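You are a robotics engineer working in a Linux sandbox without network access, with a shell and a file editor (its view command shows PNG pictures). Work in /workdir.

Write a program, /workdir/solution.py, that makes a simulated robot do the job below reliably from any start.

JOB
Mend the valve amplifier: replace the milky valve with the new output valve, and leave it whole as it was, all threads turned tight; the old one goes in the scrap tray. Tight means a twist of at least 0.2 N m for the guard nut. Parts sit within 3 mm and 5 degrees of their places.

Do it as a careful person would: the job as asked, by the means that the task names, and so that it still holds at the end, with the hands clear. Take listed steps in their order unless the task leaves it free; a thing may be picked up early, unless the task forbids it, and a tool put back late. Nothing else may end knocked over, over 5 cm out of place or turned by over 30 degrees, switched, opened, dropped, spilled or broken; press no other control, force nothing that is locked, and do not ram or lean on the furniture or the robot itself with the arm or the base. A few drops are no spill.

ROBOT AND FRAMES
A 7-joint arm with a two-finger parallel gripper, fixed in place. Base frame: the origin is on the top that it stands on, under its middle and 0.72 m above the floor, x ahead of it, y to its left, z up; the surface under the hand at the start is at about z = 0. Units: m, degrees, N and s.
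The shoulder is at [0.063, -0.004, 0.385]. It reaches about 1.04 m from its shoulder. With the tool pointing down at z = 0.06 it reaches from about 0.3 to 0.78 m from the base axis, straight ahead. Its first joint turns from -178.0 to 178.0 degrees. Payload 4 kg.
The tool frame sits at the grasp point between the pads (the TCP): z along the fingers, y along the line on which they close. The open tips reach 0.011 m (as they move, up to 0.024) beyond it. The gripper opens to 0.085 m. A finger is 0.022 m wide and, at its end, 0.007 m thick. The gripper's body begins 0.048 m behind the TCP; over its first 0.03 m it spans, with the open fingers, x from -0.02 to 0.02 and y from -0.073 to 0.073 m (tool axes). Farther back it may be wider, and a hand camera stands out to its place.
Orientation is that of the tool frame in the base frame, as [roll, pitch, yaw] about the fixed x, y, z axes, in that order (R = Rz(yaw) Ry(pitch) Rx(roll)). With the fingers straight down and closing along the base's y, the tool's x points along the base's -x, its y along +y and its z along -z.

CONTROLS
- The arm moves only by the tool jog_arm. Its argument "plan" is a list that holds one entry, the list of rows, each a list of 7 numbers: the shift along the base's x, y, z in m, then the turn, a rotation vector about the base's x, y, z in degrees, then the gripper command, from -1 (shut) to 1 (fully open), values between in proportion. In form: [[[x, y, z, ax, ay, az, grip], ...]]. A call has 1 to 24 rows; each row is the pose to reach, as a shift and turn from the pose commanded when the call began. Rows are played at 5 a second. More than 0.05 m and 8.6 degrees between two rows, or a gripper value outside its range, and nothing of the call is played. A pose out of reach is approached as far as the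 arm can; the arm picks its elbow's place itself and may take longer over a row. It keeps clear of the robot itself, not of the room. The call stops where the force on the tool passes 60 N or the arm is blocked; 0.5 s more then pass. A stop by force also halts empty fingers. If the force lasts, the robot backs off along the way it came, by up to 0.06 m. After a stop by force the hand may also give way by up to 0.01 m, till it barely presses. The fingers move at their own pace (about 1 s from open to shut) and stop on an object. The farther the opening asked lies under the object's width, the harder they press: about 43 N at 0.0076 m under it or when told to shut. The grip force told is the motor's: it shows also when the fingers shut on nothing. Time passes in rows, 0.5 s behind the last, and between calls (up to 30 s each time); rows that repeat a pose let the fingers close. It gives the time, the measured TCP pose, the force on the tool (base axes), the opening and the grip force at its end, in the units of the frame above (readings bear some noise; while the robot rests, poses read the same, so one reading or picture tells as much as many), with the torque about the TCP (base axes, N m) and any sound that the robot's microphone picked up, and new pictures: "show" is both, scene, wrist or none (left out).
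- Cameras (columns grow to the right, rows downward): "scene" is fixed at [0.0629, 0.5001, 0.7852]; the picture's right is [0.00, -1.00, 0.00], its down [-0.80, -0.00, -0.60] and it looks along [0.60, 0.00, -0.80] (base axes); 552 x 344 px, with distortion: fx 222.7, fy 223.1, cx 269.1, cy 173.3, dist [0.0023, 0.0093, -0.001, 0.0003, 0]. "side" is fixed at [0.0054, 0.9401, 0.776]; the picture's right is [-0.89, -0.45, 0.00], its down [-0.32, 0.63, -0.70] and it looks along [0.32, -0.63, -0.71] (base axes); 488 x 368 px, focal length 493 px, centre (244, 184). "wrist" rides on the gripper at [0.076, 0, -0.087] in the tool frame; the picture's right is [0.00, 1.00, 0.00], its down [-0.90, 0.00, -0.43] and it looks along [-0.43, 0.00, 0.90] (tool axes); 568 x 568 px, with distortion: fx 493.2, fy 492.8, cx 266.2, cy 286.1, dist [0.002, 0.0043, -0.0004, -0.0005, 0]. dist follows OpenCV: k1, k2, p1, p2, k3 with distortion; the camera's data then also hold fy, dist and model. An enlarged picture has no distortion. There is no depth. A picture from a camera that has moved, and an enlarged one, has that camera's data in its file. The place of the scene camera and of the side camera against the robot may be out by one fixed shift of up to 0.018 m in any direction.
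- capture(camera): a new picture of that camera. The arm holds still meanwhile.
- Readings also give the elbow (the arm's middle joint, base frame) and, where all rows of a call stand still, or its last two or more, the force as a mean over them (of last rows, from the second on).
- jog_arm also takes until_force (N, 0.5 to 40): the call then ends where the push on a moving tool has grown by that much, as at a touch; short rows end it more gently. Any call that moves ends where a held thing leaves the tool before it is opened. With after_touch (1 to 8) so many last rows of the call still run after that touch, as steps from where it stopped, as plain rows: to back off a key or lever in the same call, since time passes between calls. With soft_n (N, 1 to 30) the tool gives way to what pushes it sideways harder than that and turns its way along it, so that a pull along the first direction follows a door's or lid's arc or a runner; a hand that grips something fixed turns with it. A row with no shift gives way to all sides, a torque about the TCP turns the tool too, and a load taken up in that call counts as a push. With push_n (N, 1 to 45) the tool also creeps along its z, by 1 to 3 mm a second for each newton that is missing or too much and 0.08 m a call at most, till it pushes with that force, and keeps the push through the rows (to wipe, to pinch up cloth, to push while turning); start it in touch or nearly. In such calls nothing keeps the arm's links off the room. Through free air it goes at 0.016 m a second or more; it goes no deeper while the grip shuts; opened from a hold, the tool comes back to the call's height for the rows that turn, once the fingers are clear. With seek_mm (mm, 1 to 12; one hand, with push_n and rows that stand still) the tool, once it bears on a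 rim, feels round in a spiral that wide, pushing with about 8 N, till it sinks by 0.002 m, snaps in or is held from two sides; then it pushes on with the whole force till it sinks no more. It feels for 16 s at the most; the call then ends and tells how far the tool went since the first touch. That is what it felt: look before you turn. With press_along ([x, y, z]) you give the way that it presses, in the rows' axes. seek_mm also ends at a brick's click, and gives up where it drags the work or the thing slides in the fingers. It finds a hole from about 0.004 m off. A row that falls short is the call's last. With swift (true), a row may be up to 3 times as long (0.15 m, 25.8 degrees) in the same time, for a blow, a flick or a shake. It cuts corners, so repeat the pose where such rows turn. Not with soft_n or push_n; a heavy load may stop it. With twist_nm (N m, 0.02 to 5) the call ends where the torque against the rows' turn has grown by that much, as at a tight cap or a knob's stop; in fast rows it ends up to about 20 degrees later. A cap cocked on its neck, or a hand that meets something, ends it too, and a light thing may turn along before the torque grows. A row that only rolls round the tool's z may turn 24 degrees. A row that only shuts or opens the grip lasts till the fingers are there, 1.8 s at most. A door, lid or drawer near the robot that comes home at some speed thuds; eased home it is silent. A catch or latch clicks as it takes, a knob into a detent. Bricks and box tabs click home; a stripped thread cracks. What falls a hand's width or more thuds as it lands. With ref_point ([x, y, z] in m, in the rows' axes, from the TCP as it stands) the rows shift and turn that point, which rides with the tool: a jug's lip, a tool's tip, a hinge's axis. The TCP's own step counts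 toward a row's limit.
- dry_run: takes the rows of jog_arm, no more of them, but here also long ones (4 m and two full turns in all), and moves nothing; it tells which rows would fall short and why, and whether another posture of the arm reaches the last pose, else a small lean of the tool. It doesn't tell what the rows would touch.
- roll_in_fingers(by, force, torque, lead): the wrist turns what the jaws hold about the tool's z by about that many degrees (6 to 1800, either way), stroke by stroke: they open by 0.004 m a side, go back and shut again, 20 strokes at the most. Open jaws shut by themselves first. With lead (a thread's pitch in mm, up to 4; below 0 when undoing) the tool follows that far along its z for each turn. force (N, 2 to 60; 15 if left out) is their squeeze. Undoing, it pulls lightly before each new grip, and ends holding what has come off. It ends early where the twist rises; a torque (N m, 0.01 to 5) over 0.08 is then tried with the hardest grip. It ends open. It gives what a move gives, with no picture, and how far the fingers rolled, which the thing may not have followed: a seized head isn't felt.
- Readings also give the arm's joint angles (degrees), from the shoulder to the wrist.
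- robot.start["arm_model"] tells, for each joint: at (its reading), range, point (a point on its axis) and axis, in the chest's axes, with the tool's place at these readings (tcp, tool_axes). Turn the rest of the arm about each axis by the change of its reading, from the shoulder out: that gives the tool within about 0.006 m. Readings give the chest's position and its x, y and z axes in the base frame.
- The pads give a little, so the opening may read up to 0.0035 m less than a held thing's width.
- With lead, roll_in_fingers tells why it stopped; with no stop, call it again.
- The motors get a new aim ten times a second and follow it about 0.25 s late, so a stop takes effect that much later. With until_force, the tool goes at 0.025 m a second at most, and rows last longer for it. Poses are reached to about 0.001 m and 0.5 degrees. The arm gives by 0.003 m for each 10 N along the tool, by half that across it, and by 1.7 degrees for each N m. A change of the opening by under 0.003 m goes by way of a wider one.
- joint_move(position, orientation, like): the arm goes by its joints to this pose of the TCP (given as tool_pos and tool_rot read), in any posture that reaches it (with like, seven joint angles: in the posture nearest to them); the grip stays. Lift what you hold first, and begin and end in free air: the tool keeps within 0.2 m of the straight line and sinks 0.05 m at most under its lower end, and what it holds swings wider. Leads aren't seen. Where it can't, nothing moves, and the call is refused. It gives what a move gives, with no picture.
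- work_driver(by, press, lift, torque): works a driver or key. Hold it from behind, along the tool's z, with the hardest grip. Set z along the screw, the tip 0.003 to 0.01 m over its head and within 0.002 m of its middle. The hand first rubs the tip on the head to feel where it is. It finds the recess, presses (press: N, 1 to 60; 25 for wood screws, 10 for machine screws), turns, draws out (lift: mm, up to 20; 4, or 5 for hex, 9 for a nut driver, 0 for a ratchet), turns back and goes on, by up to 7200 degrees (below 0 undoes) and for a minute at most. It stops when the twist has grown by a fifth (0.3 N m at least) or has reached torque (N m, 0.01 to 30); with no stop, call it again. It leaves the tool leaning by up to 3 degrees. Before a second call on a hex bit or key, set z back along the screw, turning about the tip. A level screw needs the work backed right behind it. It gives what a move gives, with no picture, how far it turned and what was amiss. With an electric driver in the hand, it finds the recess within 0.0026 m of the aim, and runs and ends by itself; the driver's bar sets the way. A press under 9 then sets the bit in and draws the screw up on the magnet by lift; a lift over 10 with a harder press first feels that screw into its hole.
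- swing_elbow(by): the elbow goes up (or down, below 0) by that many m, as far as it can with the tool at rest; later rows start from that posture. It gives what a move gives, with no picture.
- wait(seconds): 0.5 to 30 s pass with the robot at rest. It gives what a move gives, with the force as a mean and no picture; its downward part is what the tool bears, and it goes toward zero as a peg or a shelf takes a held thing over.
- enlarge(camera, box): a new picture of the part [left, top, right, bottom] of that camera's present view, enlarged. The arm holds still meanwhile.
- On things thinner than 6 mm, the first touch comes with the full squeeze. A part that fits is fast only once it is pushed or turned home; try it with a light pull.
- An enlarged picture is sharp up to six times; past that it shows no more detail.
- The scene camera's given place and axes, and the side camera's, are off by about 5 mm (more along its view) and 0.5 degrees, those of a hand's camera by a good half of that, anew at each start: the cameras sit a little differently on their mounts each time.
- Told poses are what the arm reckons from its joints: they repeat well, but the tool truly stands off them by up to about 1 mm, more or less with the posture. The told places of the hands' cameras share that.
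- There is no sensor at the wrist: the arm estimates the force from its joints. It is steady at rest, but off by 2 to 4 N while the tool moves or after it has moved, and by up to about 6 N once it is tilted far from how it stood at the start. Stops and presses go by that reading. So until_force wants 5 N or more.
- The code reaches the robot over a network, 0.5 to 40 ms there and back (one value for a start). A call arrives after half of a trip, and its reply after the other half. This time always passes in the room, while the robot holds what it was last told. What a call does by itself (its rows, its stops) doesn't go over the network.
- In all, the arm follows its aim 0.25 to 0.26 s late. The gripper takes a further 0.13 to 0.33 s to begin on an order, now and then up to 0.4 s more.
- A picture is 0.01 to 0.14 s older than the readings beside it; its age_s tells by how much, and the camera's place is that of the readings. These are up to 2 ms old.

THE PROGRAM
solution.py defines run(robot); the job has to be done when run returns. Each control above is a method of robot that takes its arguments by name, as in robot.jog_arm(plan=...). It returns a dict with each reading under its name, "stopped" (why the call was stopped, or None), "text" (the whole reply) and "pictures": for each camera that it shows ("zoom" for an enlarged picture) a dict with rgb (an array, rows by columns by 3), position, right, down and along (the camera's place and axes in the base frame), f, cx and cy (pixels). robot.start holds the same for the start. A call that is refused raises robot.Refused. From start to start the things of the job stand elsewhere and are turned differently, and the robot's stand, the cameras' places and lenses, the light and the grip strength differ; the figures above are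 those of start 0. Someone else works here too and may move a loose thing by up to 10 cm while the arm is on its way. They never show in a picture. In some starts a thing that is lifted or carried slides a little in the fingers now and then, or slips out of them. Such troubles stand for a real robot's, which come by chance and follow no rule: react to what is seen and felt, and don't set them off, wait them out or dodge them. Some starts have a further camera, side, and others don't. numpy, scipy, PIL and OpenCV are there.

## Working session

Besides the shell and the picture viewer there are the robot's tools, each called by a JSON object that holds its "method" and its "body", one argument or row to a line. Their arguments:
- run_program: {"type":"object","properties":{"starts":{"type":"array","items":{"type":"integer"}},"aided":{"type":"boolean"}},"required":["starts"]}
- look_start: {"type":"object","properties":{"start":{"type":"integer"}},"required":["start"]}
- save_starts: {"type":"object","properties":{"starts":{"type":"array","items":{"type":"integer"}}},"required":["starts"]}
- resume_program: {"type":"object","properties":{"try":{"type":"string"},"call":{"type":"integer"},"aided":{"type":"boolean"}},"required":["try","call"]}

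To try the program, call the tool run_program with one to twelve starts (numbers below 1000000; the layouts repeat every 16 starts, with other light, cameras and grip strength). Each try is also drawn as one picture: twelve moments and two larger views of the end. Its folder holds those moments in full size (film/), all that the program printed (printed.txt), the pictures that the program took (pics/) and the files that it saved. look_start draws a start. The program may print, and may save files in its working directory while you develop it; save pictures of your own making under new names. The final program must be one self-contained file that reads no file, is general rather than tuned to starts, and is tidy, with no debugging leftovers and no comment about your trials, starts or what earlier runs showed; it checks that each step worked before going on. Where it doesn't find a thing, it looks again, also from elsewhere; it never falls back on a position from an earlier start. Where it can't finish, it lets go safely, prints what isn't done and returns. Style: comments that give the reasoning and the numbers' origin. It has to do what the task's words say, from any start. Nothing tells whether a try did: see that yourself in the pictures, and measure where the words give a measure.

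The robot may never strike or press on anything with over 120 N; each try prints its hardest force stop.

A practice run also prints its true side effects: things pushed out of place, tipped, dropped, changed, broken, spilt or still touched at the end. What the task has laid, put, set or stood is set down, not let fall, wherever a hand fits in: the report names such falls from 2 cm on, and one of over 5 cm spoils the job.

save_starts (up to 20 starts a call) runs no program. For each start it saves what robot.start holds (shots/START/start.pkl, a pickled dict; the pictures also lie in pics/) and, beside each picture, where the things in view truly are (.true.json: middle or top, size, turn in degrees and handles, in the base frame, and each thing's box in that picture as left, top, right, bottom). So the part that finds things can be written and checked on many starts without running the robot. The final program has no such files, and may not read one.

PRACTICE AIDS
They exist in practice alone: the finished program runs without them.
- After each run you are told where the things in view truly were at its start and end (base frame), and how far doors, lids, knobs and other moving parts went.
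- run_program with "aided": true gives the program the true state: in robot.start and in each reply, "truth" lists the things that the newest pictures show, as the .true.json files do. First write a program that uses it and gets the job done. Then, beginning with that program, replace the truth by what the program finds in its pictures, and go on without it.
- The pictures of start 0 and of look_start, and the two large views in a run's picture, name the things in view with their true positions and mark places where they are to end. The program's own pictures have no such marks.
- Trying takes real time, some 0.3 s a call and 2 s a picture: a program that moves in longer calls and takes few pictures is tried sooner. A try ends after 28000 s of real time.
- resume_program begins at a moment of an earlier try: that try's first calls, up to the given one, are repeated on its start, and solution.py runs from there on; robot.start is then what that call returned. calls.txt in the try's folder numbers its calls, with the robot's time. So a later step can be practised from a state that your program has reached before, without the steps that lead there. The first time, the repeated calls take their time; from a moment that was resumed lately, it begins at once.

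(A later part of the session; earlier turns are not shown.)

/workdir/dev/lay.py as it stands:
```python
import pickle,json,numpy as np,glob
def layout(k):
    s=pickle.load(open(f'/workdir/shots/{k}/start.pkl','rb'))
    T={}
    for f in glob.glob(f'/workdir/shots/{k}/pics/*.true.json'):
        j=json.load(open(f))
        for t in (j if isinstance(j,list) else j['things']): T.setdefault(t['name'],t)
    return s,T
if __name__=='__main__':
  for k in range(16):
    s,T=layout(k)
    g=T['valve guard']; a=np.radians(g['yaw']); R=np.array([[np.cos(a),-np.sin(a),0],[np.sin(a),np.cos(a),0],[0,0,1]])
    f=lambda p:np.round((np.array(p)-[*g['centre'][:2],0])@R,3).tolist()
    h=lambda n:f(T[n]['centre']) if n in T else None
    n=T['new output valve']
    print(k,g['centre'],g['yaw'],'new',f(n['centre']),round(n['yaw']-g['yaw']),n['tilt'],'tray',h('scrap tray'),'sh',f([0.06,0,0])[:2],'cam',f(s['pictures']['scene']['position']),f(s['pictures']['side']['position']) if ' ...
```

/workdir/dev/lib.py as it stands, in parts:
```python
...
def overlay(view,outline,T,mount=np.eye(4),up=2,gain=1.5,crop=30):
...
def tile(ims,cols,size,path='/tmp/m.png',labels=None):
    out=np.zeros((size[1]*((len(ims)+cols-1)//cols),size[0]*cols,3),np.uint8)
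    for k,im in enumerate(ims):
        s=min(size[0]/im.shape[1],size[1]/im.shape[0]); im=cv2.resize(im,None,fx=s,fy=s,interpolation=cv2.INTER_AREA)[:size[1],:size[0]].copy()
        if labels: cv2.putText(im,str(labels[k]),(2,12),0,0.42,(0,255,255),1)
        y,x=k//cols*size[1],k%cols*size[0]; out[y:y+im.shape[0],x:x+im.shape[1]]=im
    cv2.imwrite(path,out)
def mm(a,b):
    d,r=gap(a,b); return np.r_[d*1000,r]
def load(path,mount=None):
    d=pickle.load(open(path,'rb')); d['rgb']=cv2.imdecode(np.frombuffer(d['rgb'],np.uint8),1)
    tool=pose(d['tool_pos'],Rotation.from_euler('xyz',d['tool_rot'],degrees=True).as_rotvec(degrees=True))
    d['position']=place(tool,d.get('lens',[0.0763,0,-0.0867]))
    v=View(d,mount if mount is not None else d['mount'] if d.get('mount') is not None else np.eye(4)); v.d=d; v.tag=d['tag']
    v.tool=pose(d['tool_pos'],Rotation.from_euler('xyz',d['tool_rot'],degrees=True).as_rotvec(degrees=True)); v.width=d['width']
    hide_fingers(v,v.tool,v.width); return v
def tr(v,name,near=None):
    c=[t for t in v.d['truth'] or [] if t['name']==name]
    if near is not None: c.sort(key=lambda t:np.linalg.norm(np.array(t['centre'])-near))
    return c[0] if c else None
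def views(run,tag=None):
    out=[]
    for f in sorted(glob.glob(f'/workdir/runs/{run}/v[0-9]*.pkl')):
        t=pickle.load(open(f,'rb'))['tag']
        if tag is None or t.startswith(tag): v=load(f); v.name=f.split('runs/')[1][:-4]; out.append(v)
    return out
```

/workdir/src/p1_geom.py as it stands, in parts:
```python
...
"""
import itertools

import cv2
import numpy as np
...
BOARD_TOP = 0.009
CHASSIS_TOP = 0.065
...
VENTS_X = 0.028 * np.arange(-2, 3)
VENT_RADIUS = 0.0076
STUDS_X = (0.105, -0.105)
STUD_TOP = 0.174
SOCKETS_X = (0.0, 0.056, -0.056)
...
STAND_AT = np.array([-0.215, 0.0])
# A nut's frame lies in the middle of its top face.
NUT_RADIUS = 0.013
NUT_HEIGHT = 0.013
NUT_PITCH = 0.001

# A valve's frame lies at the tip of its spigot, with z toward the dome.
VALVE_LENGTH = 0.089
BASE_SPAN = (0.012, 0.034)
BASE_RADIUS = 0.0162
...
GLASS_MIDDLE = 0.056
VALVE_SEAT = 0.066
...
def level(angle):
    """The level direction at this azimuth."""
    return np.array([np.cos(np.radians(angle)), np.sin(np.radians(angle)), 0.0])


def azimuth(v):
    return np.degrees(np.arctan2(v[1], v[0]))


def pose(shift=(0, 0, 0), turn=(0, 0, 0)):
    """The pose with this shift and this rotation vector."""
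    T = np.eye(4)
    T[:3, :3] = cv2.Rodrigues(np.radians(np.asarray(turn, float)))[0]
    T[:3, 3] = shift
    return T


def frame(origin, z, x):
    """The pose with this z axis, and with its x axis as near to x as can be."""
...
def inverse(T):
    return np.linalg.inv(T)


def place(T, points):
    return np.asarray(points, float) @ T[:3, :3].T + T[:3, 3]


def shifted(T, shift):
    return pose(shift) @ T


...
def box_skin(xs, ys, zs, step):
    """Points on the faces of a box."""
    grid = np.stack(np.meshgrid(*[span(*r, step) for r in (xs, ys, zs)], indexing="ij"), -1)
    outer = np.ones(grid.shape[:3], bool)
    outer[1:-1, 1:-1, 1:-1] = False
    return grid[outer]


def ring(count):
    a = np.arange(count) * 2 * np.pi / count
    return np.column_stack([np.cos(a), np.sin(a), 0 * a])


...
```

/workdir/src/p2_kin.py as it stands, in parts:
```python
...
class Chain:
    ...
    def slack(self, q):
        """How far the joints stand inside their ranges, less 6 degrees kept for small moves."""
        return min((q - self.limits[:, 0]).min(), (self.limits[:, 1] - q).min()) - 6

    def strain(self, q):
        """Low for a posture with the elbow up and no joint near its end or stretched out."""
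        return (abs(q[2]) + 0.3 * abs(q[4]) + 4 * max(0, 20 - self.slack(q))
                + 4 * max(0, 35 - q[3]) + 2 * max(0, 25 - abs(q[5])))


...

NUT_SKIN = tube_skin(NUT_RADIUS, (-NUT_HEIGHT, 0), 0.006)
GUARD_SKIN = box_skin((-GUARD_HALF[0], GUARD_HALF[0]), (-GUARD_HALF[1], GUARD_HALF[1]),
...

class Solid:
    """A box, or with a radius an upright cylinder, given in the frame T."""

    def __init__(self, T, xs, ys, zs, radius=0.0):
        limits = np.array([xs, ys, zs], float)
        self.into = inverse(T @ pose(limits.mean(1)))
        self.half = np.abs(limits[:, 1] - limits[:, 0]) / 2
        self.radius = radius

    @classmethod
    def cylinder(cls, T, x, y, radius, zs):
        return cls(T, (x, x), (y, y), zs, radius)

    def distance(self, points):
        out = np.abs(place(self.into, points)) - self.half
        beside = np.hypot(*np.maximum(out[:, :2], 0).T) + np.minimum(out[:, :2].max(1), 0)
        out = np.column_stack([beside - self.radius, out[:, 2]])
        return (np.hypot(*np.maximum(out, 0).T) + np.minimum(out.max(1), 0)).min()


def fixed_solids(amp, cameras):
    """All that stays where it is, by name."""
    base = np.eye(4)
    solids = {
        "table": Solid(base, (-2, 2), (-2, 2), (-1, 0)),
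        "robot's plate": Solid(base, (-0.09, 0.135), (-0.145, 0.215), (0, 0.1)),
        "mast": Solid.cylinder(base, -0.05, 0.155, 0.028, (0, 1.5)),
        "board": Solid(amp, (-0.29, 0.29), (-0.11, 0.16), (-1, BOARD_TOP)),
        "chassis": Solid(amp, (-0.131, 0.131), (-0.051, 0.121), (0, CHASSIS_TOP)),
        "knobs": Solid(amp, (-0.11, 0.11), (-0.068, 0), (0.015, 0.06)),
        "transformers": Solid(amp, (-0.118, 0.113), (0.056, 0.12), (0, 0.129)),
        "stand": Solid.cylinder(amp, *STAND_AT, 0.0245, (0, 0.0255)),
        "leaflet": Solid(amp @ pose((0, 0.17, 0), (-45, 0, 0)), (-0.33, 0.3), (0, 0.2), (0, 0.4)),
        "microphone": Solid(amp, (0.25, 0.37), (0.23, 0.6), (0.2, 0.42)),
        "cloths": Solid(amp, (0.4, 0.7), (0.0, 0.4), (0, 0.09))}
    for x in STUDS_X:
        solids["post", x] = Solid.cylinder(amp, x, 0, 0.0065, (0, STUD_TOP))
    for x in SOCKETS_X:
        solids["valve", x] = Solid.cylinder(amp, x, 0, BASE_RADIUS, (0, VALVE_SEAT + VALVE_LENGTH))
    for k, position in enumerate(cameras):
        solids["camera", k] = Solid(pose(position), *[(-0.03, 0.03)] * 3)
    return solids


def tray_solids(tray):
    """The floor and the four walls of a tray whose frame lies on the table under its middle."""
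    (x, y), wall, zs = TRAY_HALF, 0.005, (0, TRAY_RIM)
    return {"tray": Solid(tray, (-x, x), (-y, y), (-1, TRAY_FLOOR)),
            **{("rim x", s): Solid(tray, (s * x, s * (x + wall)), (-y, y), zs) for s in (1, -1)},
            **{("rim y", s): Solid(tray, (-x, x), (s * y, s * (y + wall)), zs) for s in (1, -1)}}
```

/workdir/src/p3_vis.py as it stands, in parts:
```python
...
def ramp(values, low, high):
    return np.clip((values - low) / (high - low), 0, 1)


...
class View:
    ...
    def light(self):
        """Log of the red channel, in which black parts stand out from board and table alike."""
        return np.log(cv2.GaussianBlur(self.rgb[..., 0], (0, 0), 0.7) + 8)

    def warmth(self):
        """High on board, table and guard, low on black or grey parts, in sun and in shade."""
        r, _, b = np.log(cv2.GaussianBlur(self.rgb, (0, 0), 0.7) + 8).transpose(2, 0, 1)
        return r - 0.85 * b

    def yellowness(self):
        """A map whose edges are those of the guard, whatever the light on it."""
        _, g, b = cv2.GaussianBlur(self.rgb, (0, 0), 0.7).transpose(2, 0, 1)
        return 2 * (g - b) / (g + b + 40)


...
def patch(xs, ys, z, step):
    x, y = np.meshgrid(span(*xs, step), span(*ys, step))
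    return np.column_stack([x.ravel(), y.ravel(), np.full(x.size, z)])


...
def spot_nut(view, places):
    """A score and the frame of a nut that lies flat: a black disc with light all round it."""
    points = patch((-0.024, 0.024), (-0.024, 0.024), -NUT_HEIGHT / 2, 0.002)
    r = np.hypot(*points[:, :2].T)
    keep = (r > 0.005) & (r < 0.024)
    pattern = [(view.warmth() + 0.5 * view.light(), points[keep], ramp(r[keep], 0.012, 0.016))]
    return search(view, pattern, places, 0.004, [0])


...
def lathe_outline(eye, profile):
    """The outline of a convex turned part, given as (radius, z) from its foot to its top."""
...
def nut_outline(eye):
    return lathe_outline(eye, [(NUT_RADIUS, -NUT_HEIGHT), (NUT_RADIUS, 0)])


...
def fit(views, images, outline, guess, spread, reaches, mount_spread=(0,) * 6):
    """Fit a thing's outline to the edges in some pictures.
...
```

```bash
cd /workdir && cut -c1-230 runs/006_start0/printed.txt | head -70
```

```text
 | time: 1.7 tool_pos: [0.2899, 0.2842, 0.2314] tool_rot: [-179.9, -0.2, -179.9] ft_force: [-0.8, 0.6, 0.5] moment: [-0.07, -0.06, 0.1] gripper_width: 0.0368 finger_force: 0.0 joint angles: [44.6, 22.3, -8.0, 116.0, 4.5, 42.1, 124
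wind | time: 6.2 tool_pos: [0.2901, 0.2852, 0.2313] tool_rot: [179.8, -0.2, -94.8] ft_force: [-1.2, 0.6, 0.1] moment: [-0.1, -0.12, 0.05] gripper_width: 0.0368 finger_force: 0.1 joint angles: [103.1, 57.5, 94.8, 117.8, -58.7, 79.3
at | time: 6.9 tool_pos: [0.2905, 0.2844, 0.1905] tool_rot: [179.9, 0.3, -94.7] ft_force: [0.1, 0.0, -0.8] moment: [-0.09, -0.02, 0.24] gripper_width: 0.0368 finger_force: 0.1 joint angles: [101.1, 60.4, 89.6, 121.0, -64.5, 75.2, 
shut | time: 8.2 tool_pos: [0.29, 0.2847, 0.1905] tool_rot: [179.8, 0.3, -94.6] ft_force: [-1.1, -0.1, 0.5] mean force: [-0.43, -0.24, -0.03] moment: [-0.02, 0.07, 0.21] gripper_width: 0.0256 finger_force: 42.8 joint angles: [101.
slow | time: 9.0 tool_pos: [0.29, 0.2847, 0.1905] tool_rot: [179.8, 0.3, -91.6] ft_force: [-0.8, 0.0, 0.7] moment: [-0.03, -0.01, 0.08] gripper_width: 0.0256 finger_force: 43.1 joint angles: [101.1, 60.5, 89.7, 120.9, -64.5, 75.4,
slow | time: 9.7 tool_pos: [0.29, 0.2847, 0.1906] tool_rot: [179.8, 0.3, -88.9] ft_force: [-0.3, -0.3, 0.6] moment: [-0.05, -0.03, 0.11] gripper_width: 0.0256 finger_force: 43.2 joint angles: [101.1, 60.0, 89.2, 120.9, -64.2, 74.8
slow | time: 10.5 tool_pos: [0.2901, 0.2847, 0.1906] tool_rot: [179.8, 0.3, -85.8] ft_force: [-0.1, -0.7, 1.1] moment: [0.02, -0.13, 0.09] gripper_width: 0.0256 finger_force: 42.9 joint angles: [101.0, 59.6, 88.7, 120.9, -64.0, 74
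slow | time: 11.2 tool_pos: [0.2901, 0.2847, 0.1906] tool_rot: [179.8, 0.3, -82.7] ft_force: [-1.2, -0.3, 0.1] moment: [0.01, -0.19, 0.05] gripper_width: 0.0256 finger_force: 42.0 joint angles: [101.0, 59.0, 88.2, 120.8, -63.7, 73
slow | time: 11.9 tool_pos: [0.2901, 0.2847, 0.1906] tool_rot: [179.8, 0.3, -79.9] ft_force: [-1.0, -1.4, 0.5] moment: [0.11, -0.16, 0.09] gripper_width: 0.0256 finger_force: 42.6 joint angles: [100.9, 58.6, 87.7, 120.8, -63.4, 73
slow | time: 12.7 tool_pos: [0.2901, 0.2847, 0.1906] tool_rot: [179.8, 0.3, -76.9] ft_force: [0.2, -0.8, 0.3] moment: [0.02, 0.02, -0.08] gripper_width: 0.0256 finger_force: 43.4 joint angles: [100.9, 58.1, 87.2, 120.8, -63.1, 72.
slow | time: 13.4 tool_pos: [0.2901, 0.2847, 0.1906] tool_rot: [179.8, 0.3, -73.7] ft_force: [0.1, 0.5, 0.4] moment: [-0.22, 0.12, 0.0] gripper_width: 0.0256 finger_force: 42.5 joint angles: [100.8, 57.8, 86.8, 120.8, -62.9, 72.1,
slow | time: 14.2 tool_pos: [0.2902, 0.2847, 0.1906] tool_rot: [179.8, 0.3, -70.7] ft_force: [-1.0, 1.3, 0.7] moment: [-0.12, -0.16, 0.03] gripper_width: 0.0256 finger_force: 42.5 joint angles: [100.8, 57.3, 86.3, 120.7, -62.6, 71
back | time: 15.7 tool_pos: [0.29, 0.2851, 0.1909] tool_rot: [-179.9, 0.2, -94.9] ft_force: [-1.8, -0.3, -1.2] moment: [0.07, -0.32, -0.06] gripper_width: 0.0364 finger_force: 0.0 joint angles: [101.5, 61.1, 90.4, 121.0, -64.8, 75
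turn | time: 20.9 tool_pos: [0.2903, 0.2847, 0.1915] tool_rot: [179.7, 0.4, -154.6] ft_force: [-1.5, 3.5, 1.5] moment: [-0.26, -0.12, -0.05] gripper_width: 0.024 finger_force: 42.7 joint angles: [6.1, 50.9, -72.3, 118.0, 59.4, 59.
back | time: 26.4 tool_pos: [0.2897, 0.2846, 0.1917] tool_rot: [-179.7, 0.1, -94.6] ft_force: [-0.4, -0.5, -0.4] moment: [0.14, 0.12, 0.06] gripper_width: 0.036 finger_force: 0.1 joint angles: [99.6, 48.9, 77.4, 121.0, -57.0, 61.0
turn | time: 31.6 tool_pos: [0.2893, 0.2843, 0.1925] tool_rot: [179.7, 0.6, -154.3] ft_force: [-4.9, 2.4, 0.7] moment: [0.11, 0.09, 0.06] gripper_width: 0.0256 finger_force: 43.5 joint angles: [6.0, 50.9, -72.8, 118.2, 59.6, 59.6,
back | time: 37.1 tool_pos: [0.2898, 0.2841, 0.1926] tool_rot: [-179.1, 0.4, -94.9] ft_force: [-0.1, -0.1, -0.5] moment: [-0.06, 0.02, 0.05] gripper_width: 0.036 finger_force: 0.1 joint angles: [100.0, 48.4, 77.4, 121.6, -57.2, 60
turn | time: 42.3 tool_pos: [0.2897, 0.2847, 0.1932] tool_rot: [179.6, 1.2, -154.4] ft_force: [-1.7, 0.0, 0.4] moment: [0.49, -0.02, -0.07] gripper_width: 0.0256 finger_force: 42.6 joint angles: [4.9, 54.0, -76.8, 118.7, 62.8, 63.
back | time: 47.4 tool_pos: [0.2899, 0.2843, 0.1936] tool_rot: [-179.0, 0.9, -94.8] ft_force: [-2.2, -1.0, 0.4] moment: [0.05, -0.33, 0.09] gripper_width: 0.0364 finger_force: 0.0 joint angles: [100.4, 48.9, 78.6, 122.0, -58.2, 60
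turn | time: 52.6 tool_pos: [0.29, 0.2847, 0.1941] tool_rot: [179.5, 1.3, -154.5] ft_force: [-2.6, 2.6, -0.4] moment: [0.37, -0.02, -0.01] gripper_width: 0.024 finger_force: 42.6 joint angles: [6.5, 48.2, -70.2, 118.7, 58.1, 56.5,
back | time: 57.7 tool_pos: [0.2905, 0.2842, 0.1943] tool_rot: [-178.5, 0.8, -94.9] ft_force: [-0.5, 0.3, 0.5] moment: [-0.14, -0.03, 0.03] gripper_width: 0.036 finger_force: 0.1 joint angles: [99.8, 46.2, 75.5, 122.0, -55.9, 57.2
turn | time: 62.8 tool_pos: [0.2892, 0.2844, 0.1951] tool_rot: [179.5, 1.9, -154.2] ft_force: [-3.6, 0.8, -0.1] moment: [0.19, 0.16, 0.05] gripper_width: 0.0252 finger_force: 42.9 joint angles: [5.1, 52.1, -75.5, 119.3, 62.3, 61.1
back | time: 67.8 tool_pos: [0.2897, 0.2846, 0.1956] tool_rot: [-178.2, 1.7, -95.0] ft_force: [-1.5, -0.9, 0.4] moment: [0.14, -0.16, 0.13] gripper_width: 0.0356 finger_force: 0.1 joint angles: [98.7, 42.5, 71.6, 122.8, -53.8, 52.
turn | time: 73.0 tool_pos: [0.2899, 0.2845, 0.1956] tool_rot: [179.0, 2.4, -154.4] ft_force: [-2.6, 2.6, -0.8] moment: [0.1, -0.02, 0.03] gripper_width: 0.026 finger_force: 42.8 joint angles: [6.4, 46.6, -69.3, 119.9, 58.3, 54.3,
pull | time: 73.8 tool_pos: [0.2899, 0.2845, 0.1956] tool_rot: [179.0, 2.4, -154.4] ft_force: [-1.4, 4.6, -11.0] moment: [0.15, -0.11, 0.01] gripper_width: 0.026 finger_force: 42.8 joint angles: [6.4, 46.6, -69.3, 119.9, 58.2, 54.
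back | time: 80.1 tool_pos: [0.29, 0.2841, 0.2001] tool_rot: [-178.1, 1.7, -94.8] ft_force: [-1.1, -0.8, 0.7] moment: [-0.15, -0.23, 0.16] gripper_width: 0.0364 finger_force: 0.1 joint angles: [98.9, 41.8, 72.0, 122.6, -52.9, 52.9
turn | time: 85.4 tool_pos: [0.2898, 0.2843, 0.2015] tool_rot: [179.2, 2.8, -154.7] ft_force: [-1.9, 0.0, 2.2] moment: [0.18, 0.05, 0.01] gripper_width: 0.024 finger_force: 43.2 joint angles: [6.3, 45.6, -69.6, 119.8, 57.4, 54.5, 
pull | time: 86.1 tool_pos: [0.2898, 0.2843, 0.2015] tool_rot: [179.2, 2.8, -154.7] ft_force: [-0.8, 4.0, -8.2] moment: [0.18, -0.06, 0.02] gripper_width: 0.024 finger_force: 43.2 joint angles: [6.4, 45.5, -69.5, 119.8, 57.4, 54.5
back | time: 92.3 tool_pos: [0.2896, 0.2839, 0.205] tool_rot: [-177.7, 1.8, -94.8] ft_force: [0.0, -1.0, 0.2] moment: [0.23, 0.14, 0.11] gripper_width: 0.036 finger_force: 0.0 joint angles: [102.1, 46.2, 79.3, 122.8, -56.5, 58.6, 
turn | time: 97.5 tool_pos: [0.2897, 0.2837, 0.2059] tool_rot: [179.5, 2.7, -154.7] ft_force: [-3.3, -1.9, -0.2] moment: [0.09, -0.11, 0.12] gripper_width: 0.0256 finger_force: 42.5 joint angles: [4.3, 50.8, -76.9, 119.4, 61.5, 61
pull | time: 98.4 tool_pos: [0.29, 0.2837, 0.2091] tool_rot: [179.4, 2.9, -154.7] ft_force: [-1.5, -0.6, -1.1] moment: [-0.01, -0.28, -0.02] gripper_width: 0.0256 finger_force: 43.1 joint angles: [4.0, 50.4, -77.3, 119.3, 61.0, 61
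total 2424
wind | time: 100.6 tool_pos: [0.2898, 0.2843, 0.2292] tool_rot: [179.4, 2.9, -159.9] ft_force: [-0.2, -0.8, 0.4] moment: [0.07, -0.07, 0.07] gripper_width: 0.0256 finger_force: 42.8 joint angles: [3.2, 47.7, -78.6, 117.7, 57.1, 63
STOP stopped in row 1: the force on the tool changed by as much as was asked; the commanded pose now lies on the row's line, as far along as the tool got
down | time: 104.5 tool_pos: [0.1501, 0.3297, 0.0326] tool_rot: [179.8, -0.1, 179.9] ft_force: [-1.2, -0.3, 1.3] moment: [0.04, -0.07, 0.16] gripper_width: 0.0256 finger_force: 42.7 joint angles: [43.8, 61.9, -43.8, 125.5, 89.0, 3
open | time: 105.7 tool_pos: [0.15, 0.3297, 0.0326] tool_rot: [179.8, -0.1, 179.9] ft_force: [-1.4, -0.3, 1.3] mean force: [-1.34, -0.2, 1.31] moment: [0.03, -0.05, 0.11] gripper_width: 0.0424 finger_force: 0.2 joint angles: [43.8
   T guard nut [([0.29, 0.495, 0.172], -90.0, 0), ([0.15, 0.329, 0.007], 144.0, 0)]
 | time: 109.0 tool_pos: [0.2895, 0.4949, 0.231] tool_rot: [-179.6, 0.0, 180.0] ft_force: [-1.8, -0.1, 0.6] moment: [-0.14, -0.3, 0.04] gripper_width: 0.0364 finger_force: 0.0 joint angles: [35.9, 57.1, -63.0, 78.0, 50.7, 75.3, 79
wind | time: 112.7 tool_pos: [0.2898, 0.4955, 0.2314] tool_rot: [179.7, -0.4, -49.7] ft_force: [-1.2, 1.0, 0.1] moment: [-0.13, -0.09, -0.04] gripper_width: 0.0364 finger_force: 0.1 joint angles: [96.3, 53.9, 63.4, 80.8, -48.0, 75
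at | time: 114.2 tool_pos: [0.29, 0.4942, 0.1922] tool_rot: [-180.0, -0.1, -49.5] ft_force: [-0.9, -0.3, 0.3] moment: [0.08, -0.05, 0.01] gripper_width: 0.0364 finger_force: 0.1 joint angles: [95.7, 56.2, 60.6, 83.8, -50.4, 69.8, 
turn | time: 119.9 tool_pos: [0.2903, 0.4948, 0.1929] tool_rot: [-179.9, 0.4, -109.4] ft_force: [1.6, -3.1, 2.3] moment: [0.17, -0.06, 0.07] gripper_width: 0.0256 finger_force: 42.8 joint angles: [32.4, 68.5, -76.9, 81.2, 66.8, 81
back | time: 126.0 tool_pos: [0.2897, 0.4939, 0.1924] tool_rot: [-179.4, -0.2, -49.3] ft_force: [0.4, -0.8, 0.1] moment: [0.05, 0.11, -0.07] gripper_width: 0.0356 finger_force: 0.1 joint angles: [98.9, 60.4, 69.6, 84.7, -57.4, 74.
turn | time: 131.4 tool_pos: [0.2902, 0.4942, 0.1923] tool_rot: [-179.8, 0.8, -109.2] ft_force: [-1.6, 1.3, -0.2] moment: [0.02, -0.08, 0.12] gripper_width: 0.024 finger_force: 42.7 joint angles: [32.5, 66.7, -74.1, 81.8, 64.8, 78
back | time: 137.3 tool_pos: [0.2899, 0.4938, 0.193] tool_rot: [-179.1, 0.0, -49.6] ft_force: [0.0, -1.1, -0.2] moment: [0.14, 0.12, 0.07] gripper_width: 0.036 finger_force: 0.1 joint angles: [99.1, 60.2, 69.6, 85.1, -57.6, 74.1, 
turn | time: 143.0 tool_pos: [0.2902, 0.4938, 0.1932] tool_rot: [-179.8, 0.6, -109.4] ft_force: [-3.6, 0.4, -0.8] moment: [-0.08, -0.13, 0.06] gripper_width: 0.0252 finger_force: 42.9 joint angles: [32.9, 65.6, -72.3, 81.6, 63.1, 
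back | time: 148.3 tool_pos: [0.2904, 0.4945, 0.1934] tool_rot: [-178.9, 0.1, -49.8] ft_force: [-0.7, -0.4, 1.3] moment: [0.16, -0.06, 0.11] gripper_width: 0.036 finger_force: 0.0 joint angles: [96.0, 55.2, 60.0, 85.1, -50.0, 67.9
turn | time: 154.1 tool_pos: [0.2902, 0.4941, 0.1938] tool_rot: [179.9, 1.1, -109.6] ft_force: [-1.7, -1.0, 0.3] moment: [0.19, 0.09, 0.02] gripper_width: 0.0256 finger_force: 42.8 joint angles: [33.0, 63.7, -69.6, 82.2, 60.8, 74.
back | time: 159.4 tool_pos: [0.2902, 0.4949, 0.1944] tool_rot: [-178.6, 0.7, -49.9] ft_force: [-1.0, -0.8, 0.0] moment: [-0.01, -0.09, 0.23] gripper_width: 0.0364 finger_force: 0.0 joint angles: [96.5, 55.5, 61.4, 85.6, -51.7, 68
turn | time: 165.1 tool_pos: [0.2904, 0.4939, 0.1949] tool_rot: [179.7, 1.5, -109.5] ft_force: [-2.1, 0.0, 0.0] moment: [0.01, 0.16, -0.02] gripper_width: 0.024 finger_force: 42.6 joint angles: [31.6, 67.1, -75.6, 82.6, 65.7, 78.4
back | time: 170.4 tool_pos: [0.2903, 0.4945, 0.1955] tool_rot: [-178.4, 1.1, -49.9] ft_force: [-0.5, 0.3, -0.3] moment: [-0.16, -0.02, 0.13] gripper_width: 0.036 finger_force: 0.1 joint angles: [98.1, 57.6, 66.3, 86.1, -55.8, 71.
turn | time: 176.2 tool_pos: [0.2904, 0.494, 0.1955] tool_rot: [179.5, 1.9, -109.5] ft_force: [-1.9, -0.6, 0.7] moment: [-0.12, -0.05, 0.0] gripper_width: 0.0252 finger_force: 42.8 joint angles: [32.2, 63.5, -70.1, 83.2, 61.1, 73.
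pull | time: 176.9 tool_pos: [0.2904, 0.494, 0.1955] tool_rot: [179.5, 1.9, -109.5] ft_force: [-0.9, 1.7, -9.2] moment: [-0.1, -0.09, 0.01] gripper_width: 0.0252 finger_force: 43.1 joint angles: [32.3, 63.4, -70.0, 83.2, 61.0, 73.
back | time: 183.4 tool_pos: [0.2903, 0.4947, 0.1998] tool_rot: [-178.6, 1.3, -49.9] ft_force: [0.1, 0.8, -1.0] moment: [-0.13, -0.03, 0.14] gripper_width: 0.036 finger_force: 0.0 joint angles: [95.6, 53.9, 59.5, 85.7, -50.1, 67.5
turn | time: 188.9 tool_pos: [0.2906, 0.4941, 0.201] tool_rot: [179.3, 2.0, -109.2] ft_force: [-2.0, -0.6, 1.0] moment: [-0.07, -0.12, 0.12] gripper_width: 0.026 finger_force: 43.0 joint angles: [30.6, 69.5, -80.6, 82.7, 69.1, 81.
pull | time: 189.7 tool_pos: [0.2906, 0.4941, 0.201] tool_rot: [179.3, 1.9, -109.3] ft_force: [-1.3, 1.9, -8.7] moment: [-0.01, -0.15, 0.14] gripper_width: 0.026 finger_force: 43.0 joint angles: [30.7, 69.3, -80.4, 82.7, 68.9, 81.
back | time: 196.7 tool_pos: [0.2901, 0.4938, 0.205] tool_rot: [-178.3, 1.7, -49.6] ft_force: [-0.6, -0.9, 0.7] moment: [0.13, -0.07, 0.14] gripper_width: 0.0356 finger_force: 0.0 joint angles: [94.3, 51.6, 56.0, 86.0, -47.2, 65.5
turn | time: 202.2 tool_pos: [0.2911, 0.4938, 0.2059] tool_rot: [179.2, 2.4, -109.7] ft_force: [0.1, -0.9, 0.9] moment: [-0.2, -0.17, 0.02] gripper_width: 0.024 finger_force: 42.6 joint angles: [30.5, 67.9, -79.3, 83.0, 67.6, 80.5
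pull | time: 202.9 tool_pos: [0.2906, 0.4939, 0.2094] tool_rot: [179.2, 2.4, -109.6] ft_force: [-0.7, 0.8, 0.2] moment: [-0.3, -0.14, 0.0] gripper_width: 0.024 finger_force: 43.1 joint angles: [30.4, 67.6, -79.4, 82.9, 67.2, 80.6,
total 2400
wind | time: 205.0 tool_pos: [0.2909, 0.4938, 0.2299] tool_rot: [177.6, 0.6, -161.0] ft_force: [0.4, -0.4, 0.8] moment: [-0.1, 0.13, -0.12] gripper_width: 0.024 finger_force: 42.9 joint angles: [40.5, 47.8, -44.4, 81.8, 34.8, 62.1
STOP stopped in row 1: the force on the tool changed by as much as was asked; the commanded pose now lies on the row's line, as far along as the tool got
down | time: 209.0 tool_pos: [0.1501, 0.4512, 0.0334] tool_rot: [179.8, 0.0, 180.0] ft_force: [0.2, 1.1, -0.1] moment: [-0.23, 0.06, 0.07] gripper_width: 0.024 finger_force: 43.6 joint angles: [62.4, 57.5, -24.8, 103.1, 45.4, 29.7
open | time: 210.4 tool_pos: [0.1501, 0.4512, 0.0333] tool_rot: [179.9, 0.0, 180.0] ft_force: [-0.1, 0.8, -0.3] mean force: [-0.21, 0.98, -0.27] moment: [-0.25, -0.02, 0.07] gripper_width: 0.0432 finger_force: 0.1 joint angles: [6
   T guard nut [([0.149, 0.451, 0.007], 67.0, 0), ([0.15, 0.329, 0.007], 144.0, 0)]
guard | time: 218.6 tool_pos: [0.2898, 0.3896, 0.1728] tool_rot: [-179.6, -0.2, -89.8] ft_force: [1.5, -0.6, 1.1] mean force: [0.34, -0.44, 0.22] moment: [-0.11, -0.11, 0.08] gripper_width: 0.05 finger_force: 42.1 joint angles: [2
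lift | time: 220.7 tool_pos: [0.2893, 0.3904, 0.2097] tool_rot: [179.6, -0.2, -90.3] ft_force: [0.1, -1.2, -1.1] moment: [0.2, -0.07, -0.12] gripper_width: 0.05 finger_force: 42.2 joint angles: [22.9, 50.7, -63.4, 99.7, 50.3, 63.5
STOP stopped in row 1: the force on the tool changed by as much as was asked; the commanded pose now lies on the row's line, as far along as the tool got
down | time: 225.1 tool_pos: [0.086, 0.39, 0.0218] tool_rot: [-179.9, 0.0, -89.9] ft_force: [-0.7, -1.6, 0.8] moment: [0.3, -0.04, 0.07] gripper_width: 0.05 finger_force: 41.5 joint angles: [59.3, 62.1, -39.4, 116.0, 77.9, 35.1, 1
open | time: 226.4 tool_pos: [0.0859, 0.39, 0.0218] tool_rot: [-179.9, 0.1, -89.9] ft_force: [-0.2, -1.1, 1.1] mean force: [-0.38, -1.07, 1.0] moment: [0.09, 0.02, 0.02] gripper_width: 0.0724 finger_force: 0.1 joint angles: [59.3,
valve | time: 233.6 tool_pos: [0.291, 0.3902, 0.1401] tool_rot: [180.0, 0.0, -89.8] ft_force: [-1.3, -1.3, 1.6] mean force: [-0.34, -0.92, 1.1] moment: [0.09, 0.11, 0.08] gripper_width: 0.0288 finger_force: 12.9 joint angles: [25.
```

```bash
cd /workdir && for r in 007 008; do echo == $r; sed -e 's/tool_pos: //; s/tool_rot: //; s/ft_force/F/; s/mean force/mF/; s/gripper_width/w/; s/finger_force/g/; s/joint angles.*\]//; s/, /,/g' runs/${r}_start0/printed.txt | cut -c1-260 | head -60; done; ls runs/008_start0 | head -30
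```

```text
== 007
over tray | time 245.8 pos [0.2991,0.1678,0.2694] rot [179.9,-0.3,179.7] F [0.1,-1.1,-0.3] M [0.05,0.2,0.17] w 0.0284 g 24.7 q [-13.4,18.4,-58.7,123.8,20.7,48.4,121.6]
low | time 247.3 pos [0.2997,0.1684,0.1096] rot [-179.9,-0.2,179.8] F [-0.7,-0.9,-0.6] M [0.06,0.02,0.21] w 0.0284 g 24.4 q [16.9,38.1,-24.0,134.6,56.2,17.5,88.6]
STOP stopped in row 2: the force on the tool changed by as much as was asked; the commanded pose now lies on the row's line,as far along as the tool got
down | time 249.2 pos [0.2995,0.1677,0.0868] rot [-179.9,-0.3,179.8] F [0.5,-0.4,1.8] M [0.06,0.19,0.13] w 0.0284 g 24.6 q [23.4,40.9,-15.2,135.3,62.7,11.1,82.5] stopped in row 2 the force on the tool changed by as much as was asked; the commanded pose now lie
   T milky valve [([0.298,0.167,0.057],180.0,0,[0.013,0.102])]
open | time 250.6 pos [0.2995,0.1676,0.0867] rot [-179.9,-0.3,179.8] F [0.6,0.0,0.3] M [0.04,0.21,0.08] w 0.0504 g 0.1 q [23.4,40.9,-15.2,135.3,62.7,11.1,82.5]
   T milky valve [([0.298,0.167,0.058],180.0,0,[0.013,0.102])]
   T new output valve [([0.353,0.618,0.025],-145.0,92,[0.001,0.048])]
 | time 259.5 pos [0.3306,0.5997,0.1709] rot [-180.0,0.0,179.9] F [-1.6,-1.0,-0.8] M [0.18,-0.19,0.08] w 0.0852 g 0.2 q [52.8,65.1,-37.7,50.2,35.4,73.6,97.6]
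jm | time 265.8 pos [0.2901,0.3898,0.2995] rot [-179.8,-0.2,-179.9] F [-1.5,-1.7,0.6] M [0.23,-0.13,0.08] w 0.0852 g 0.0 q [59.7,25.5,0.6,94.2,-0.3,60.6,121.2]
spin8 | time 271.1 pos [0.2902,0.3902,0.2998] rot [-179.8,-0.2,-12.1] F [-0.1,-1.2,1.0] M [0.08,-0.03,0.08] w 0.0852 g 0.2 q [90.7,30.2,47.5,95.9,-24.2,64.4,-48.6]
spin8 | time 276.4 pos [0.2896,0.3896,0.3] rot [-180.0,0.2,-179.9] F [1.3,-1.4,0.2] M [0.16,0.26,0.08] w 0.0852 g 0.1 q [60.0,25.1,0.8,94.7,-0.2,60.0,120.9]
jm | time 277.2 pos [0.2898,0.3898,0.3] rot [-180.0,0.2,179.9] F [1.0,-0.9,0.0] M [0.06,0.22,0.1] w 0.0852 g 0.2 q [60.0,25.2,0.8,94.6,-0.2,60.1,120.8]
spin10 | time 282.5 pos [0.29,0.3899,0.3004] rot [-179.8,-0.1,-60.3] F [-0.7,-0.2,-0.3] M [0.03,0.07,0.19] w 0.0852 g 0.1 q [97.6,34.8,60.9,96.0,-32.3,68.5,-89.1]
spin10 | time 288.1 pos [0.2904,0.3904,0.2999] rot [179.9,0.2,-179.9] F [-0.5,-0.5,1.0] M [-0.02,-0.05,0.15] w 0.0852 g 0.1 q [59.8,25.2,0.6,94.5,-0.2,60.1,121.0]
jm | time 288.8 pos [0.2905,0.3902,0.2996] rot [179.9,0.1,180.0] F [-0.6,-0.9,0.9] M [0.03,-0.05,0.13] w 0.0852 g 0.1 q [59.8,25.3,0.7,94.5,-0.2,60.1,120.9]
spin12 | time 294.2 pos [0.2898,0.39,0.2993] rot [-179.9,-0.1,-108.3] F [-1.2,-0.5,-0.6] M [0.04,-0.05,0.25] w 0.0852 g 0.1 q [102.3,41.2,73.2,96.1,-40.8,74.4,-129.4]
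spin12 | time 299.5 pos [0.2899,0.3903,0.2998] rot [-180.0,0.2,-179.8] F [-0.9,-1.6,0.2] M [0.17,-0.19,0.0] w 0.0852 g 0.1 q [59.9,25.2,0.7,94.5,-0.2,60.2,121.0]
jm | time 300.2 pos [0.2898,0.3903,0.2996] rot [-179.9,0.1,-180.0] F [-0.9,-1.1,-0.1] M [0.12,-0.2,-0.04] w 0.0852 g 0.1 q [60.1,25.3,0.9,94.5,-0.3,60.2,120.8]
spin14 | time 306.2 pos [0.29,0.3897,0.2999] rot [180.0,0.2,-156.1] F [-1.3,-0.5,-0.2] M [0.03,-0.19,0.06] w 0.0852 g 0.0 q [104.8,61.5,100.8,96.4,-60.4,96.2,-160.1]
spin14 | time 311.8 pos [0.2894,0.3907,0.2996] rot [-179.8,0.0,-179.8] F [0.2,-0.5,0.0] M [0.07,-0.03,-0.03] w 0.0852 g 0.1 q [29.0,33.9,-48.2,93.1,27.2,65.6,96.3]
jm | time 314.7 pos [0.2906,0.3905,0.3001] rot [-179.9,-0.2,179.9] F [-0.3,-0.8,0.2] M [0.0,-0.17,-0.01] w 0.0852 g 0.1 q [59.7,25.4,0.8,94.1,-0.5,60.6,121.1]
jm300 | time 330.2 pos [0.2901,0.3898,0.2997] rot [-179.8,0.1,-120.0] F [-0.9,-0.6,0.7] M [-0.07,-0.21,0.1] w 0.0852 g 0.2 q [66.1,25.2,9.7,94.8,-4.5,60.3,-175.1]
jm300 | time 345.8 pos [0.2899,0.39,0.2998] rot [180.0,-0.1,179.8] F [-1.1,-0.2,0.5] M [-0.06,-0.24,0.02] w 0.0852 g 0.1 q [59.7,25.3,0.7,94.4,-0.5,60.3,121.0]
== 008
   T milky valve [([0.288,0.389,0.14],-112.0,1,[0.096,0.185])]
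STOP stopped in row 1: the force on the tool changed by as much as was asked; the commanded pose now lies on the row's line,as far along as the tool got
down | time 244.7 pos [0.2907,0.3899,0.1445] rot [180.0,-0.1,-112.2] F [1.0,0.9,-4.0] M [0.03,0.06,0.16] w 0.0284 g 24.3 q [27.6,53.0,-52.4,103.1,53.0,52.4,143.1] stopped in row 1 the force on the tool changed by as much as was asked; the commanded pose now li
   T milky valve [([0.29,0.389,0.115],-113.0,0,[0.07,0.159])]
STOP stopped in row 1: the force on the tool changed by as much as was asked; the commanded pose now lies on the row's line,as far along as the tool got
down | time 245.8 pos [0.2906,0.39,0.1445] rot [-179.9,-0.1,-112.2] F [0.9,-0.4,0.1] M [0.03,0.04,0.16] w 0.0284 g 23.6 q [27.8,53.0,-52.3,103.0,53.1,52.5,143.0] stopped in row 1 the force on the tool changed by as much as was asked; the commanded pose now lie
   T milky valve [([0.29,0.389,0.115],-113.0,0,[0.07,0.159])]
push | time 246.6 pos [0.2904,0.3901,0.1445] rot [-179.7,-0.1,-112.2] F [2.0,-0.6,3.4] M [-0.01,-0.08,0.1] w 0.0284 g 24.7 q [27.9,52.9,-52.2,103.1,53.2,52.4,142.7]
push | time 247.4 pos [0.2903,0.3902,0.1444] rot [-179.6,-0.1,-112.2] F [1.9,-1.7,7.4] M [-0.03,-0.06,0.12] w 0.0284 g 23.9 q [28.1,52.9,-52.2,103.1,53.2,52.5,142.6]
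push | time 248.1 pos [0.2902,0.3902,0.1444] rot [-179.6,-0.1,-112.2] F [1.4,-2.1,9.5] M [-0.07,-0.09,0.14] w 0.0284 g 24.2 q [28.1,52.9,-52.2,103.1,53.2,52.6,142.6]
push | time 248.9 pos [0.2902,0.3903,0.1441] rot [-179.5,-0.2,-112.2] F [1.5,-3.0,13.1] M [-0.12,-0.04,0.13] w 0.0284 g 23.6 q [28.2,53.0,-52.1,103.0,53.2,52.6,142.6]
push | time 249.6 pos [0.2899,0.3902,0.1415] rot [-179.5,-0.2,-112.2] F [1.5,-2.8,10.0] M [-0.06,-0.11,0.22] w 0.0284 g 24.2 q [28.3,53.2,-51.9,103.1,53.5,52.3,142.4]
push | time 250.3 pos [0.2903,0.3905,0.1404] rot [-179.6,-0.2,-112.2] F [2.2,-2.7,10.4] M [-0.17,0.08,0.11] w 0.0284 g 25.0 q [28.4,53.3,-51.8,103.1,53.6,52.2,142.4] heard snap
   T milky valve [([0.29,0.39,0.111],-113.0,0,[0.066,0.155])]
open | time 252.2 pos [0.2901,0.3905,0.1403] rot [-179.5,-0.2,-112.2] F [-0.3,0.3,0.8] M [-0.15,0.11,0.05] w 0.0504 g 0.2 q [28.4,53.3,-51.7,103.1,53.6,52.2,142.3]
   T milky valve [([0.29,0.39,0.111],-113.0,0,[0.066,0.155])]
shut | time 254.8 pos [0.2902,0.3904,0.1405] rot [-179.8,-0.4,-112.3] F [1.8,-1.0,1.6] M [-0.27,-0.08,0.01] w 0.0288 g 43.5 q [28.2,53.4,-51.9,102.9,53.3,52.4,142.7]
twist | time 255.5 pos [0.2897,0.3894,0.1407] rot [-179.7,0.2,-107.2] F [2.5,-0.6,1.1] M [-0.01,-0.2,0.06] w 0.0288 g 42.7 q [27.5,53.6,-52.9,103.7,54.8,52.2,146.5]
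twist | time 256.2 pos [0.2898,0.3894,0.1406] rot [-179.8,0.1,-102.2] F [1.8,-1.0,-0.1] M [-0.02,-0.27,-0.07] w 0.0288 g 42.9 q [27.0,54.2,-54.0,103.5,55.5,53.1,151.0]
twist | time 257.0 pos [0.2899,0.3894,0.1407] rot [-179.9,0.1,-97.4] F [3.1,-1.7,-0.3] M [0.08,-0.1,-0.07] w 0.0288 g 42.5 q [26.5,54.8,-55.0,103.5,56.2,53.8,155.3]
   T milky valve [([0.289,0.389,0.111],-98.0,1,[0.066,0.156])]
pull | time 257.8 pos [0.2899,0.3894,0.1407] rot [-179.9,0.1,-97.4] F [3.2,-1.1,-2.5] M [0.11,-0.11,-0.06] w 0.0288 g 43.0 q [26.5,54.8,-55.0,103.5,56.2,53.8,155.3]
pull | time 258.5 pos [0.29,0.3894,0.1407] rot [-179.9,0.1,-97.4] F [3.4,-0.5,-4.6] M [0.14,-0.15,-0.02] w 0.0288 g 43.1 q [26.5,54.8,-55.0,103.5,56.2,53.8,155.3]
pull | time 259.3 pos [0.2896,0.3893,0.1407] rot [-179.6,0.2,-97.0] F [2.5,0.1,-8.5] M [0.24,-0.29,-0.07] w 0.0288 g 43.4 q [26.6,54.7,-54.9,103.7,56.6,53.7,155.3]
pull | time 260.0 pos [0.2896,0.3895,0.1411] rot [-179.6,0.0,-97.0] F [3.1,0.1,-10.7] M [0.21,-0.39,-0.05] w 0.0288 g 42.8 q [26.7,54.7,-55.0,103.5,56.4,54.0,155.4]
   T milky valve [([0.289,0.389,0.111],-97.0,1,[0.066,0.156])]
calls.txt
film
film.png
in.pkl
in.png
pics
printed.txt
solution.py
```

```bash
cd /workdir && python3 - <<'E'
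def sub(p,old,new):
    s=open(p).read(); assert s.count(old)==1,(p,old,s.count(old)); open(p,'w').write(s.replace(old,new))
def between(p,a,b,new):
    s=open(p).read(); i=s.index(a); j=s.index(b,i) if b else len(s); open(p,'w').write(s[:i]+new+s[j:])
p='src/p1_geom.py'
sub(p,'import itertools\n\n','')
sub(p,'VENT_RADIUS = 0.0076','VENT_RADIUS = 0.0075')
sub(p,'''NUT_RADIUS = 0.013
NUT_HEIGHT = 0.013
NUT_PITCH = 0.001
''','''NUT_RADIUS = 0.0132
NUT_HEIGHT = 0.013
NUT_HEAD = 0.009    # the knurled part; a narrower collar lies under it
NUT_PITCH = 0.001
NUT_TURNS = 6       # the stud stands 8 mm proud, and its first 2 mm carry no thread
''')
sub(p,'''def shifted(T, shift):''','''def downward(point, yaw):
    """The tool's pose at this point with the fingers straight down and its x at this azimuth."""
    return frame(point, -Z, level(yaw))


def shifted(T, shift):''')
p='src/p2_kin.py'
between(p,'class Solid:','def fixed_solids','''class Solid:
    """A box, or with a radius a cylinder along z, given in the frame T."""

    def __init__(self, T, xs, ys, zs, radius=0.0):
        limits = np.array([xs, ys, zs], float)
        self.middle = T @ pose(limits.mean(1))
        self.into = inverse(self.middle)
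        self.half = np.abs(limits[:, 1] - limits[:, 0]) / 2
        self.radius = radius
        self.top = self.middle[2, 3] + self.half[2]

    @classmethod
    def cylinder(cls, T, x, y, radius, zs):
        return cls(T, (x, x), (y, y), zs, radius)

    def distances(self, points):
        out = np.abs(place(self.into, points)) - self.half
        beside = np.hypot(*np.maximum(out[:, :2], 0).T) + np.minimum(out[:, :2].max(1), 0)
        out = np.column_stack([beside - self.radius, out[:, 2]])
        return np.hypot(*np.maximum(out, 0).T) + np.minimum(out.max(1), 0)

    def corners(self):
        box = box_skin(*np.outer(self.half, [-1, 1]), 10)
        return place(self.middle, (box[:, None] + self.radius * ring(16)).reshape(-1, 3))


def robot_solids(cameras):
    """The table, and what belongs to the robot, by name."""
    base = np.eye(4)
    return {"table": Solid(base, (-2, 2), (-2, 2), (-1, 0)),
            "robot's plate": Solid(base, (-0.09, 0.135), (-0.145, 0.215), (0, 0.1)),
            "mast": Solid.cylinder(base, -0.05, 0.155, 0.028, (0, 1.5)),
            **{("camera", k): Solid(pose(position), *[(-0.03, 0.03)] * 3)
               for k, position in enumerate(cameras)}}


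''')
between(p,'def fixed_solids','def tray_solids','''def bench_solids(amp):
    """The amplifier and what stands about it, by name."""
    return {
        "board": Solid(amp, (-0.29, 0.29), (-0.11, 0.16), (-1, BOARD_TOP)),
        "chassis": Solid(amp, (-0.131, 0.131), (-0.051, 0.121), (0, CHASSIS_TOP)),
        "knobs": Solid(amp, (-0.11, 0.11), (-0.068, 0), (0.015, 0.06)),
        "transformers": Solid(amp, (-0.118, 0.113), (0.056, 0.12), (0, 0.129)),
        "stand": Solid.cylinder(amp, *STAND_AT, 0.0245, (0, 0.0255)),
        "leaflet": Solid(amp @ pose((0, 0.17, 0), (-45, 0, 0)), (-0.33, 0.3), (0, 0.2), (0, 0.4)),
        "microphone": Solid(amp, (0.25, 0.37), (0.23, 0.6), (0.2, 0.42)),
        "cloths": Solid(amp, (0.4, 0.7), (0.0, 0.4), (0, 0.09)),
        **{("post", x): Solid.cylinder(amp, x, 0, 0.0065, (0, STUD_TOP)) for x in STUDS_X},
        **{("socket", x): Solid.cylinder(amp, x, 0, BASE_RADIUS, (0, VALVE_SEAT + VALVE_LENGTH))
           for x in SOCKETS_X}}


''')
sub(p,'''        return (abs(q[2]) + 0.3 * abs(q[4]) + 4 * max(0, 20 - self.slack(q))
                + 4 * max(0, 35 - q[3]) + 2 * max(0, 25 - abs(q[5])))''','''        return (abs(q[2]) + 0.3 * abs(q[4]) + 0.1 * abs(q[6]) + 4 * max(0, 20 - self.slack(q))
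                + 4 * max(0, 35 - q[3]) + 2 * max(0, 25 - abs(q[5])) + 30 * (q[5] < 0))''')
between(p,'NUT_SKIN =','class Solid','')
p='src/p3_vis.py'
sub(p,'''    return lathe_outline(eye, [(NUT_RADIUS, -NUT_HEIGHT), (NUT_RADIUS, 0)])''','''    return lathe_outline(eye, [(NUT_RADIUS, -NUT_HEAD), (NUT_RADIUS, 0)])''')
sub(p,'''    points = patch((-0.024, 0.024), (-0.024, 0.024), -NUT_HEIGHT / 2, 0.002)''','''    points = patch((-0.024, 0.024), (-0.024, 0.024), -NUT_HEAD / 2, 0.002)''')
sub(p,'''    pattern = [(view.warmth() + 0.5 * view.light(), points[keep], ramp(r[keep], 0.012, 0.016))]''','''    pattern = [(view.unblackness(), points[keep], ramp(r[keep], 0.012, 0.016))]''')
sub(p,'''    def yellowness(self):''','''    def unblackness(self):
        """Low on black parts, also where they lie on grey metal."""
        return self.warmth() + 0.5 * self.light()

    def yellowness(self):''')
E
cat > /tmp/a.py <<'E'
exec(open('/workdir/dev/lib.py').read())
def vgrasp(theta,along=GLASS_MIDDLE,roll=0,depth=0.011):
    s,c=np.sin(np.radians(theta)),np.cos(np.radians(theta))
    off=0.024*s+0.011*abs(c)-depth
    return pose(turn=(0,0,roll))@frame(along*Z-off*X+off*c/s*Z, s*X-c*Z, -s*Z-c*X)
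def vo(eye):
    low, high = BASE_SPAN
    base = lathe_outline(eye, [(BASE_RADIUS - 0.001, low), (BASE_RADIUS, low + 0.001),(BASE_RADIUS, high - 0.001)])
    core = lathe_outline(eye, [(CR, 0.040), (CR, 0.066)])
    return [np.vstack([b[base[0][:, 2] < high - 0.002], d[np.abs(core[1][:,2])>0.5]]) for b, d in zip(base, core)]
vs=[v for t in ('held0','held1','held2','held4') for v in views('01[46]_start*',t) if 0.028<v.width<0.029 and not v.name.startswith('016_start2')]
for v in vs: v.camera=v.camera@pickle.load(open('runs/'+v.name.split('/')[0]+'/cal.pk','rb'))[1]
for CR in (0.007,0.0074,0.0078):
  ims=[]; E=[]
  for v in vs:
    G=v.tool@inverse(vgrasp(70))
    T,_,s=fit([v],[v.warmth()],vo,G,(0.004,0.002,0.006,1,4,0),(0.005,0.003,0.002,0.001,0.0007))
    t=tr(v,'new output valve')
    e=place(inverse(T),t['centre'])*1000-[0,0,44.5]
    E.append(np.r_[e,np.degrees(np.arccos(T[2,2]))-t['tilt'],s])
    if CR==0.0074: print(v.name,v.tag,mm(np.eye(4),inverse(G)@T),E[-1]); ims.append(overlay(v,vo,T,up=1,gain=1.5,crop=0))
  print(CR,np.mean(E,0),np.std(E,0))
  if ims: tile(ims[:10],5,(340,340),labels=[v.name+' %.4f'%v.width for v in vs])
E
python3 /tmp/a.py
```

```text
0.007 [-2.64 -0.08 -0.15 -0.13  0.66] [1.33 0.45 0.71 0.91 0.08]
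014_start0/v032 held0 [ 0.9   0.43  0.35 -0.25  2.94  0.  ] [-3.14 -0.49 -0.05  1.14  0.56]
016_start4/v018 held0 [ 4.27  0.5  -0.05  0.23  0.43  0.  ] [-4.74 -0.12  0.31 -0.67  0.5 ]
016_start7/v018 held0 [ 4.69  0.06 -0.67 -0.04  2.97 -0.  ] [-6.74 -0.32  0.35  0.97  0.82]
016_start8/v018 held0 [ 2.18  0.48  0.18  0.19  1.69 -0.  ] [-3.5  -0.33 -0.71  0.99  0.61]
014_start0/v034 held1 [ 1.37  0.59  0.44  0.49  1.86 -0.  ] [-1.79 -1.15 -0.43 -0.04  0.74]
016_start4/v020 held1 [ 1.62  0.15 -0.17 -0.55  2.07 -0.  ] [-3.83 -0.29  0.62  0.87  0.74]
016_start7/v020 held1 [ 2.79 -0.55 -1.35 -0.53  0.8  -0.  ] [-2.87 -0.06  1.04 -1.3   0.82]
016_start8/v020 held1 [ 2.12  0.29 -0.72 -0.02  0.63  0.  ] [-2.36  0.34  0.26 -0.17  0.9 ]
014_start0/v038 held2 [ 4.65 -0.05  0.44 -0.78  1.65 -0.  ] [-5.56 -0.47  0.84  0.05  0.62]
016_start4/v022 held2 [ 4.71 -0.2   1.12 -0.71  1.19 -0.  ] [-6.4   0.15 -0.75  0.29  0.67]
016_start4/v029 held2 [ 4.86 -0.11  1.77 -0.59  0.62 -0.  ] [-5.82 -0.21 -1.06 -0.28  0.73]
016_start8/v024 held2 [ 2.34  0.24  0.17 -0.11  1.51 -0.  ] [-3.74 -0.17 -0.21  0.81  0.74]
016_start4/v036 held4 [ 4.2   0.27  1.73 -0.21  0.91  0.  ] [-5.18 -0.04 -0.83  0.01  0.7 ]
0.0074 [-4.28 -0.24 -0.05  0.21  0.7 ] [1.51 0.34 0.65 0.7  0.11]
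0.0078 [-6.   -0.38 -0.03  1.05  0.65] [2.62 0.31 0.85 1.5  0.09]
```

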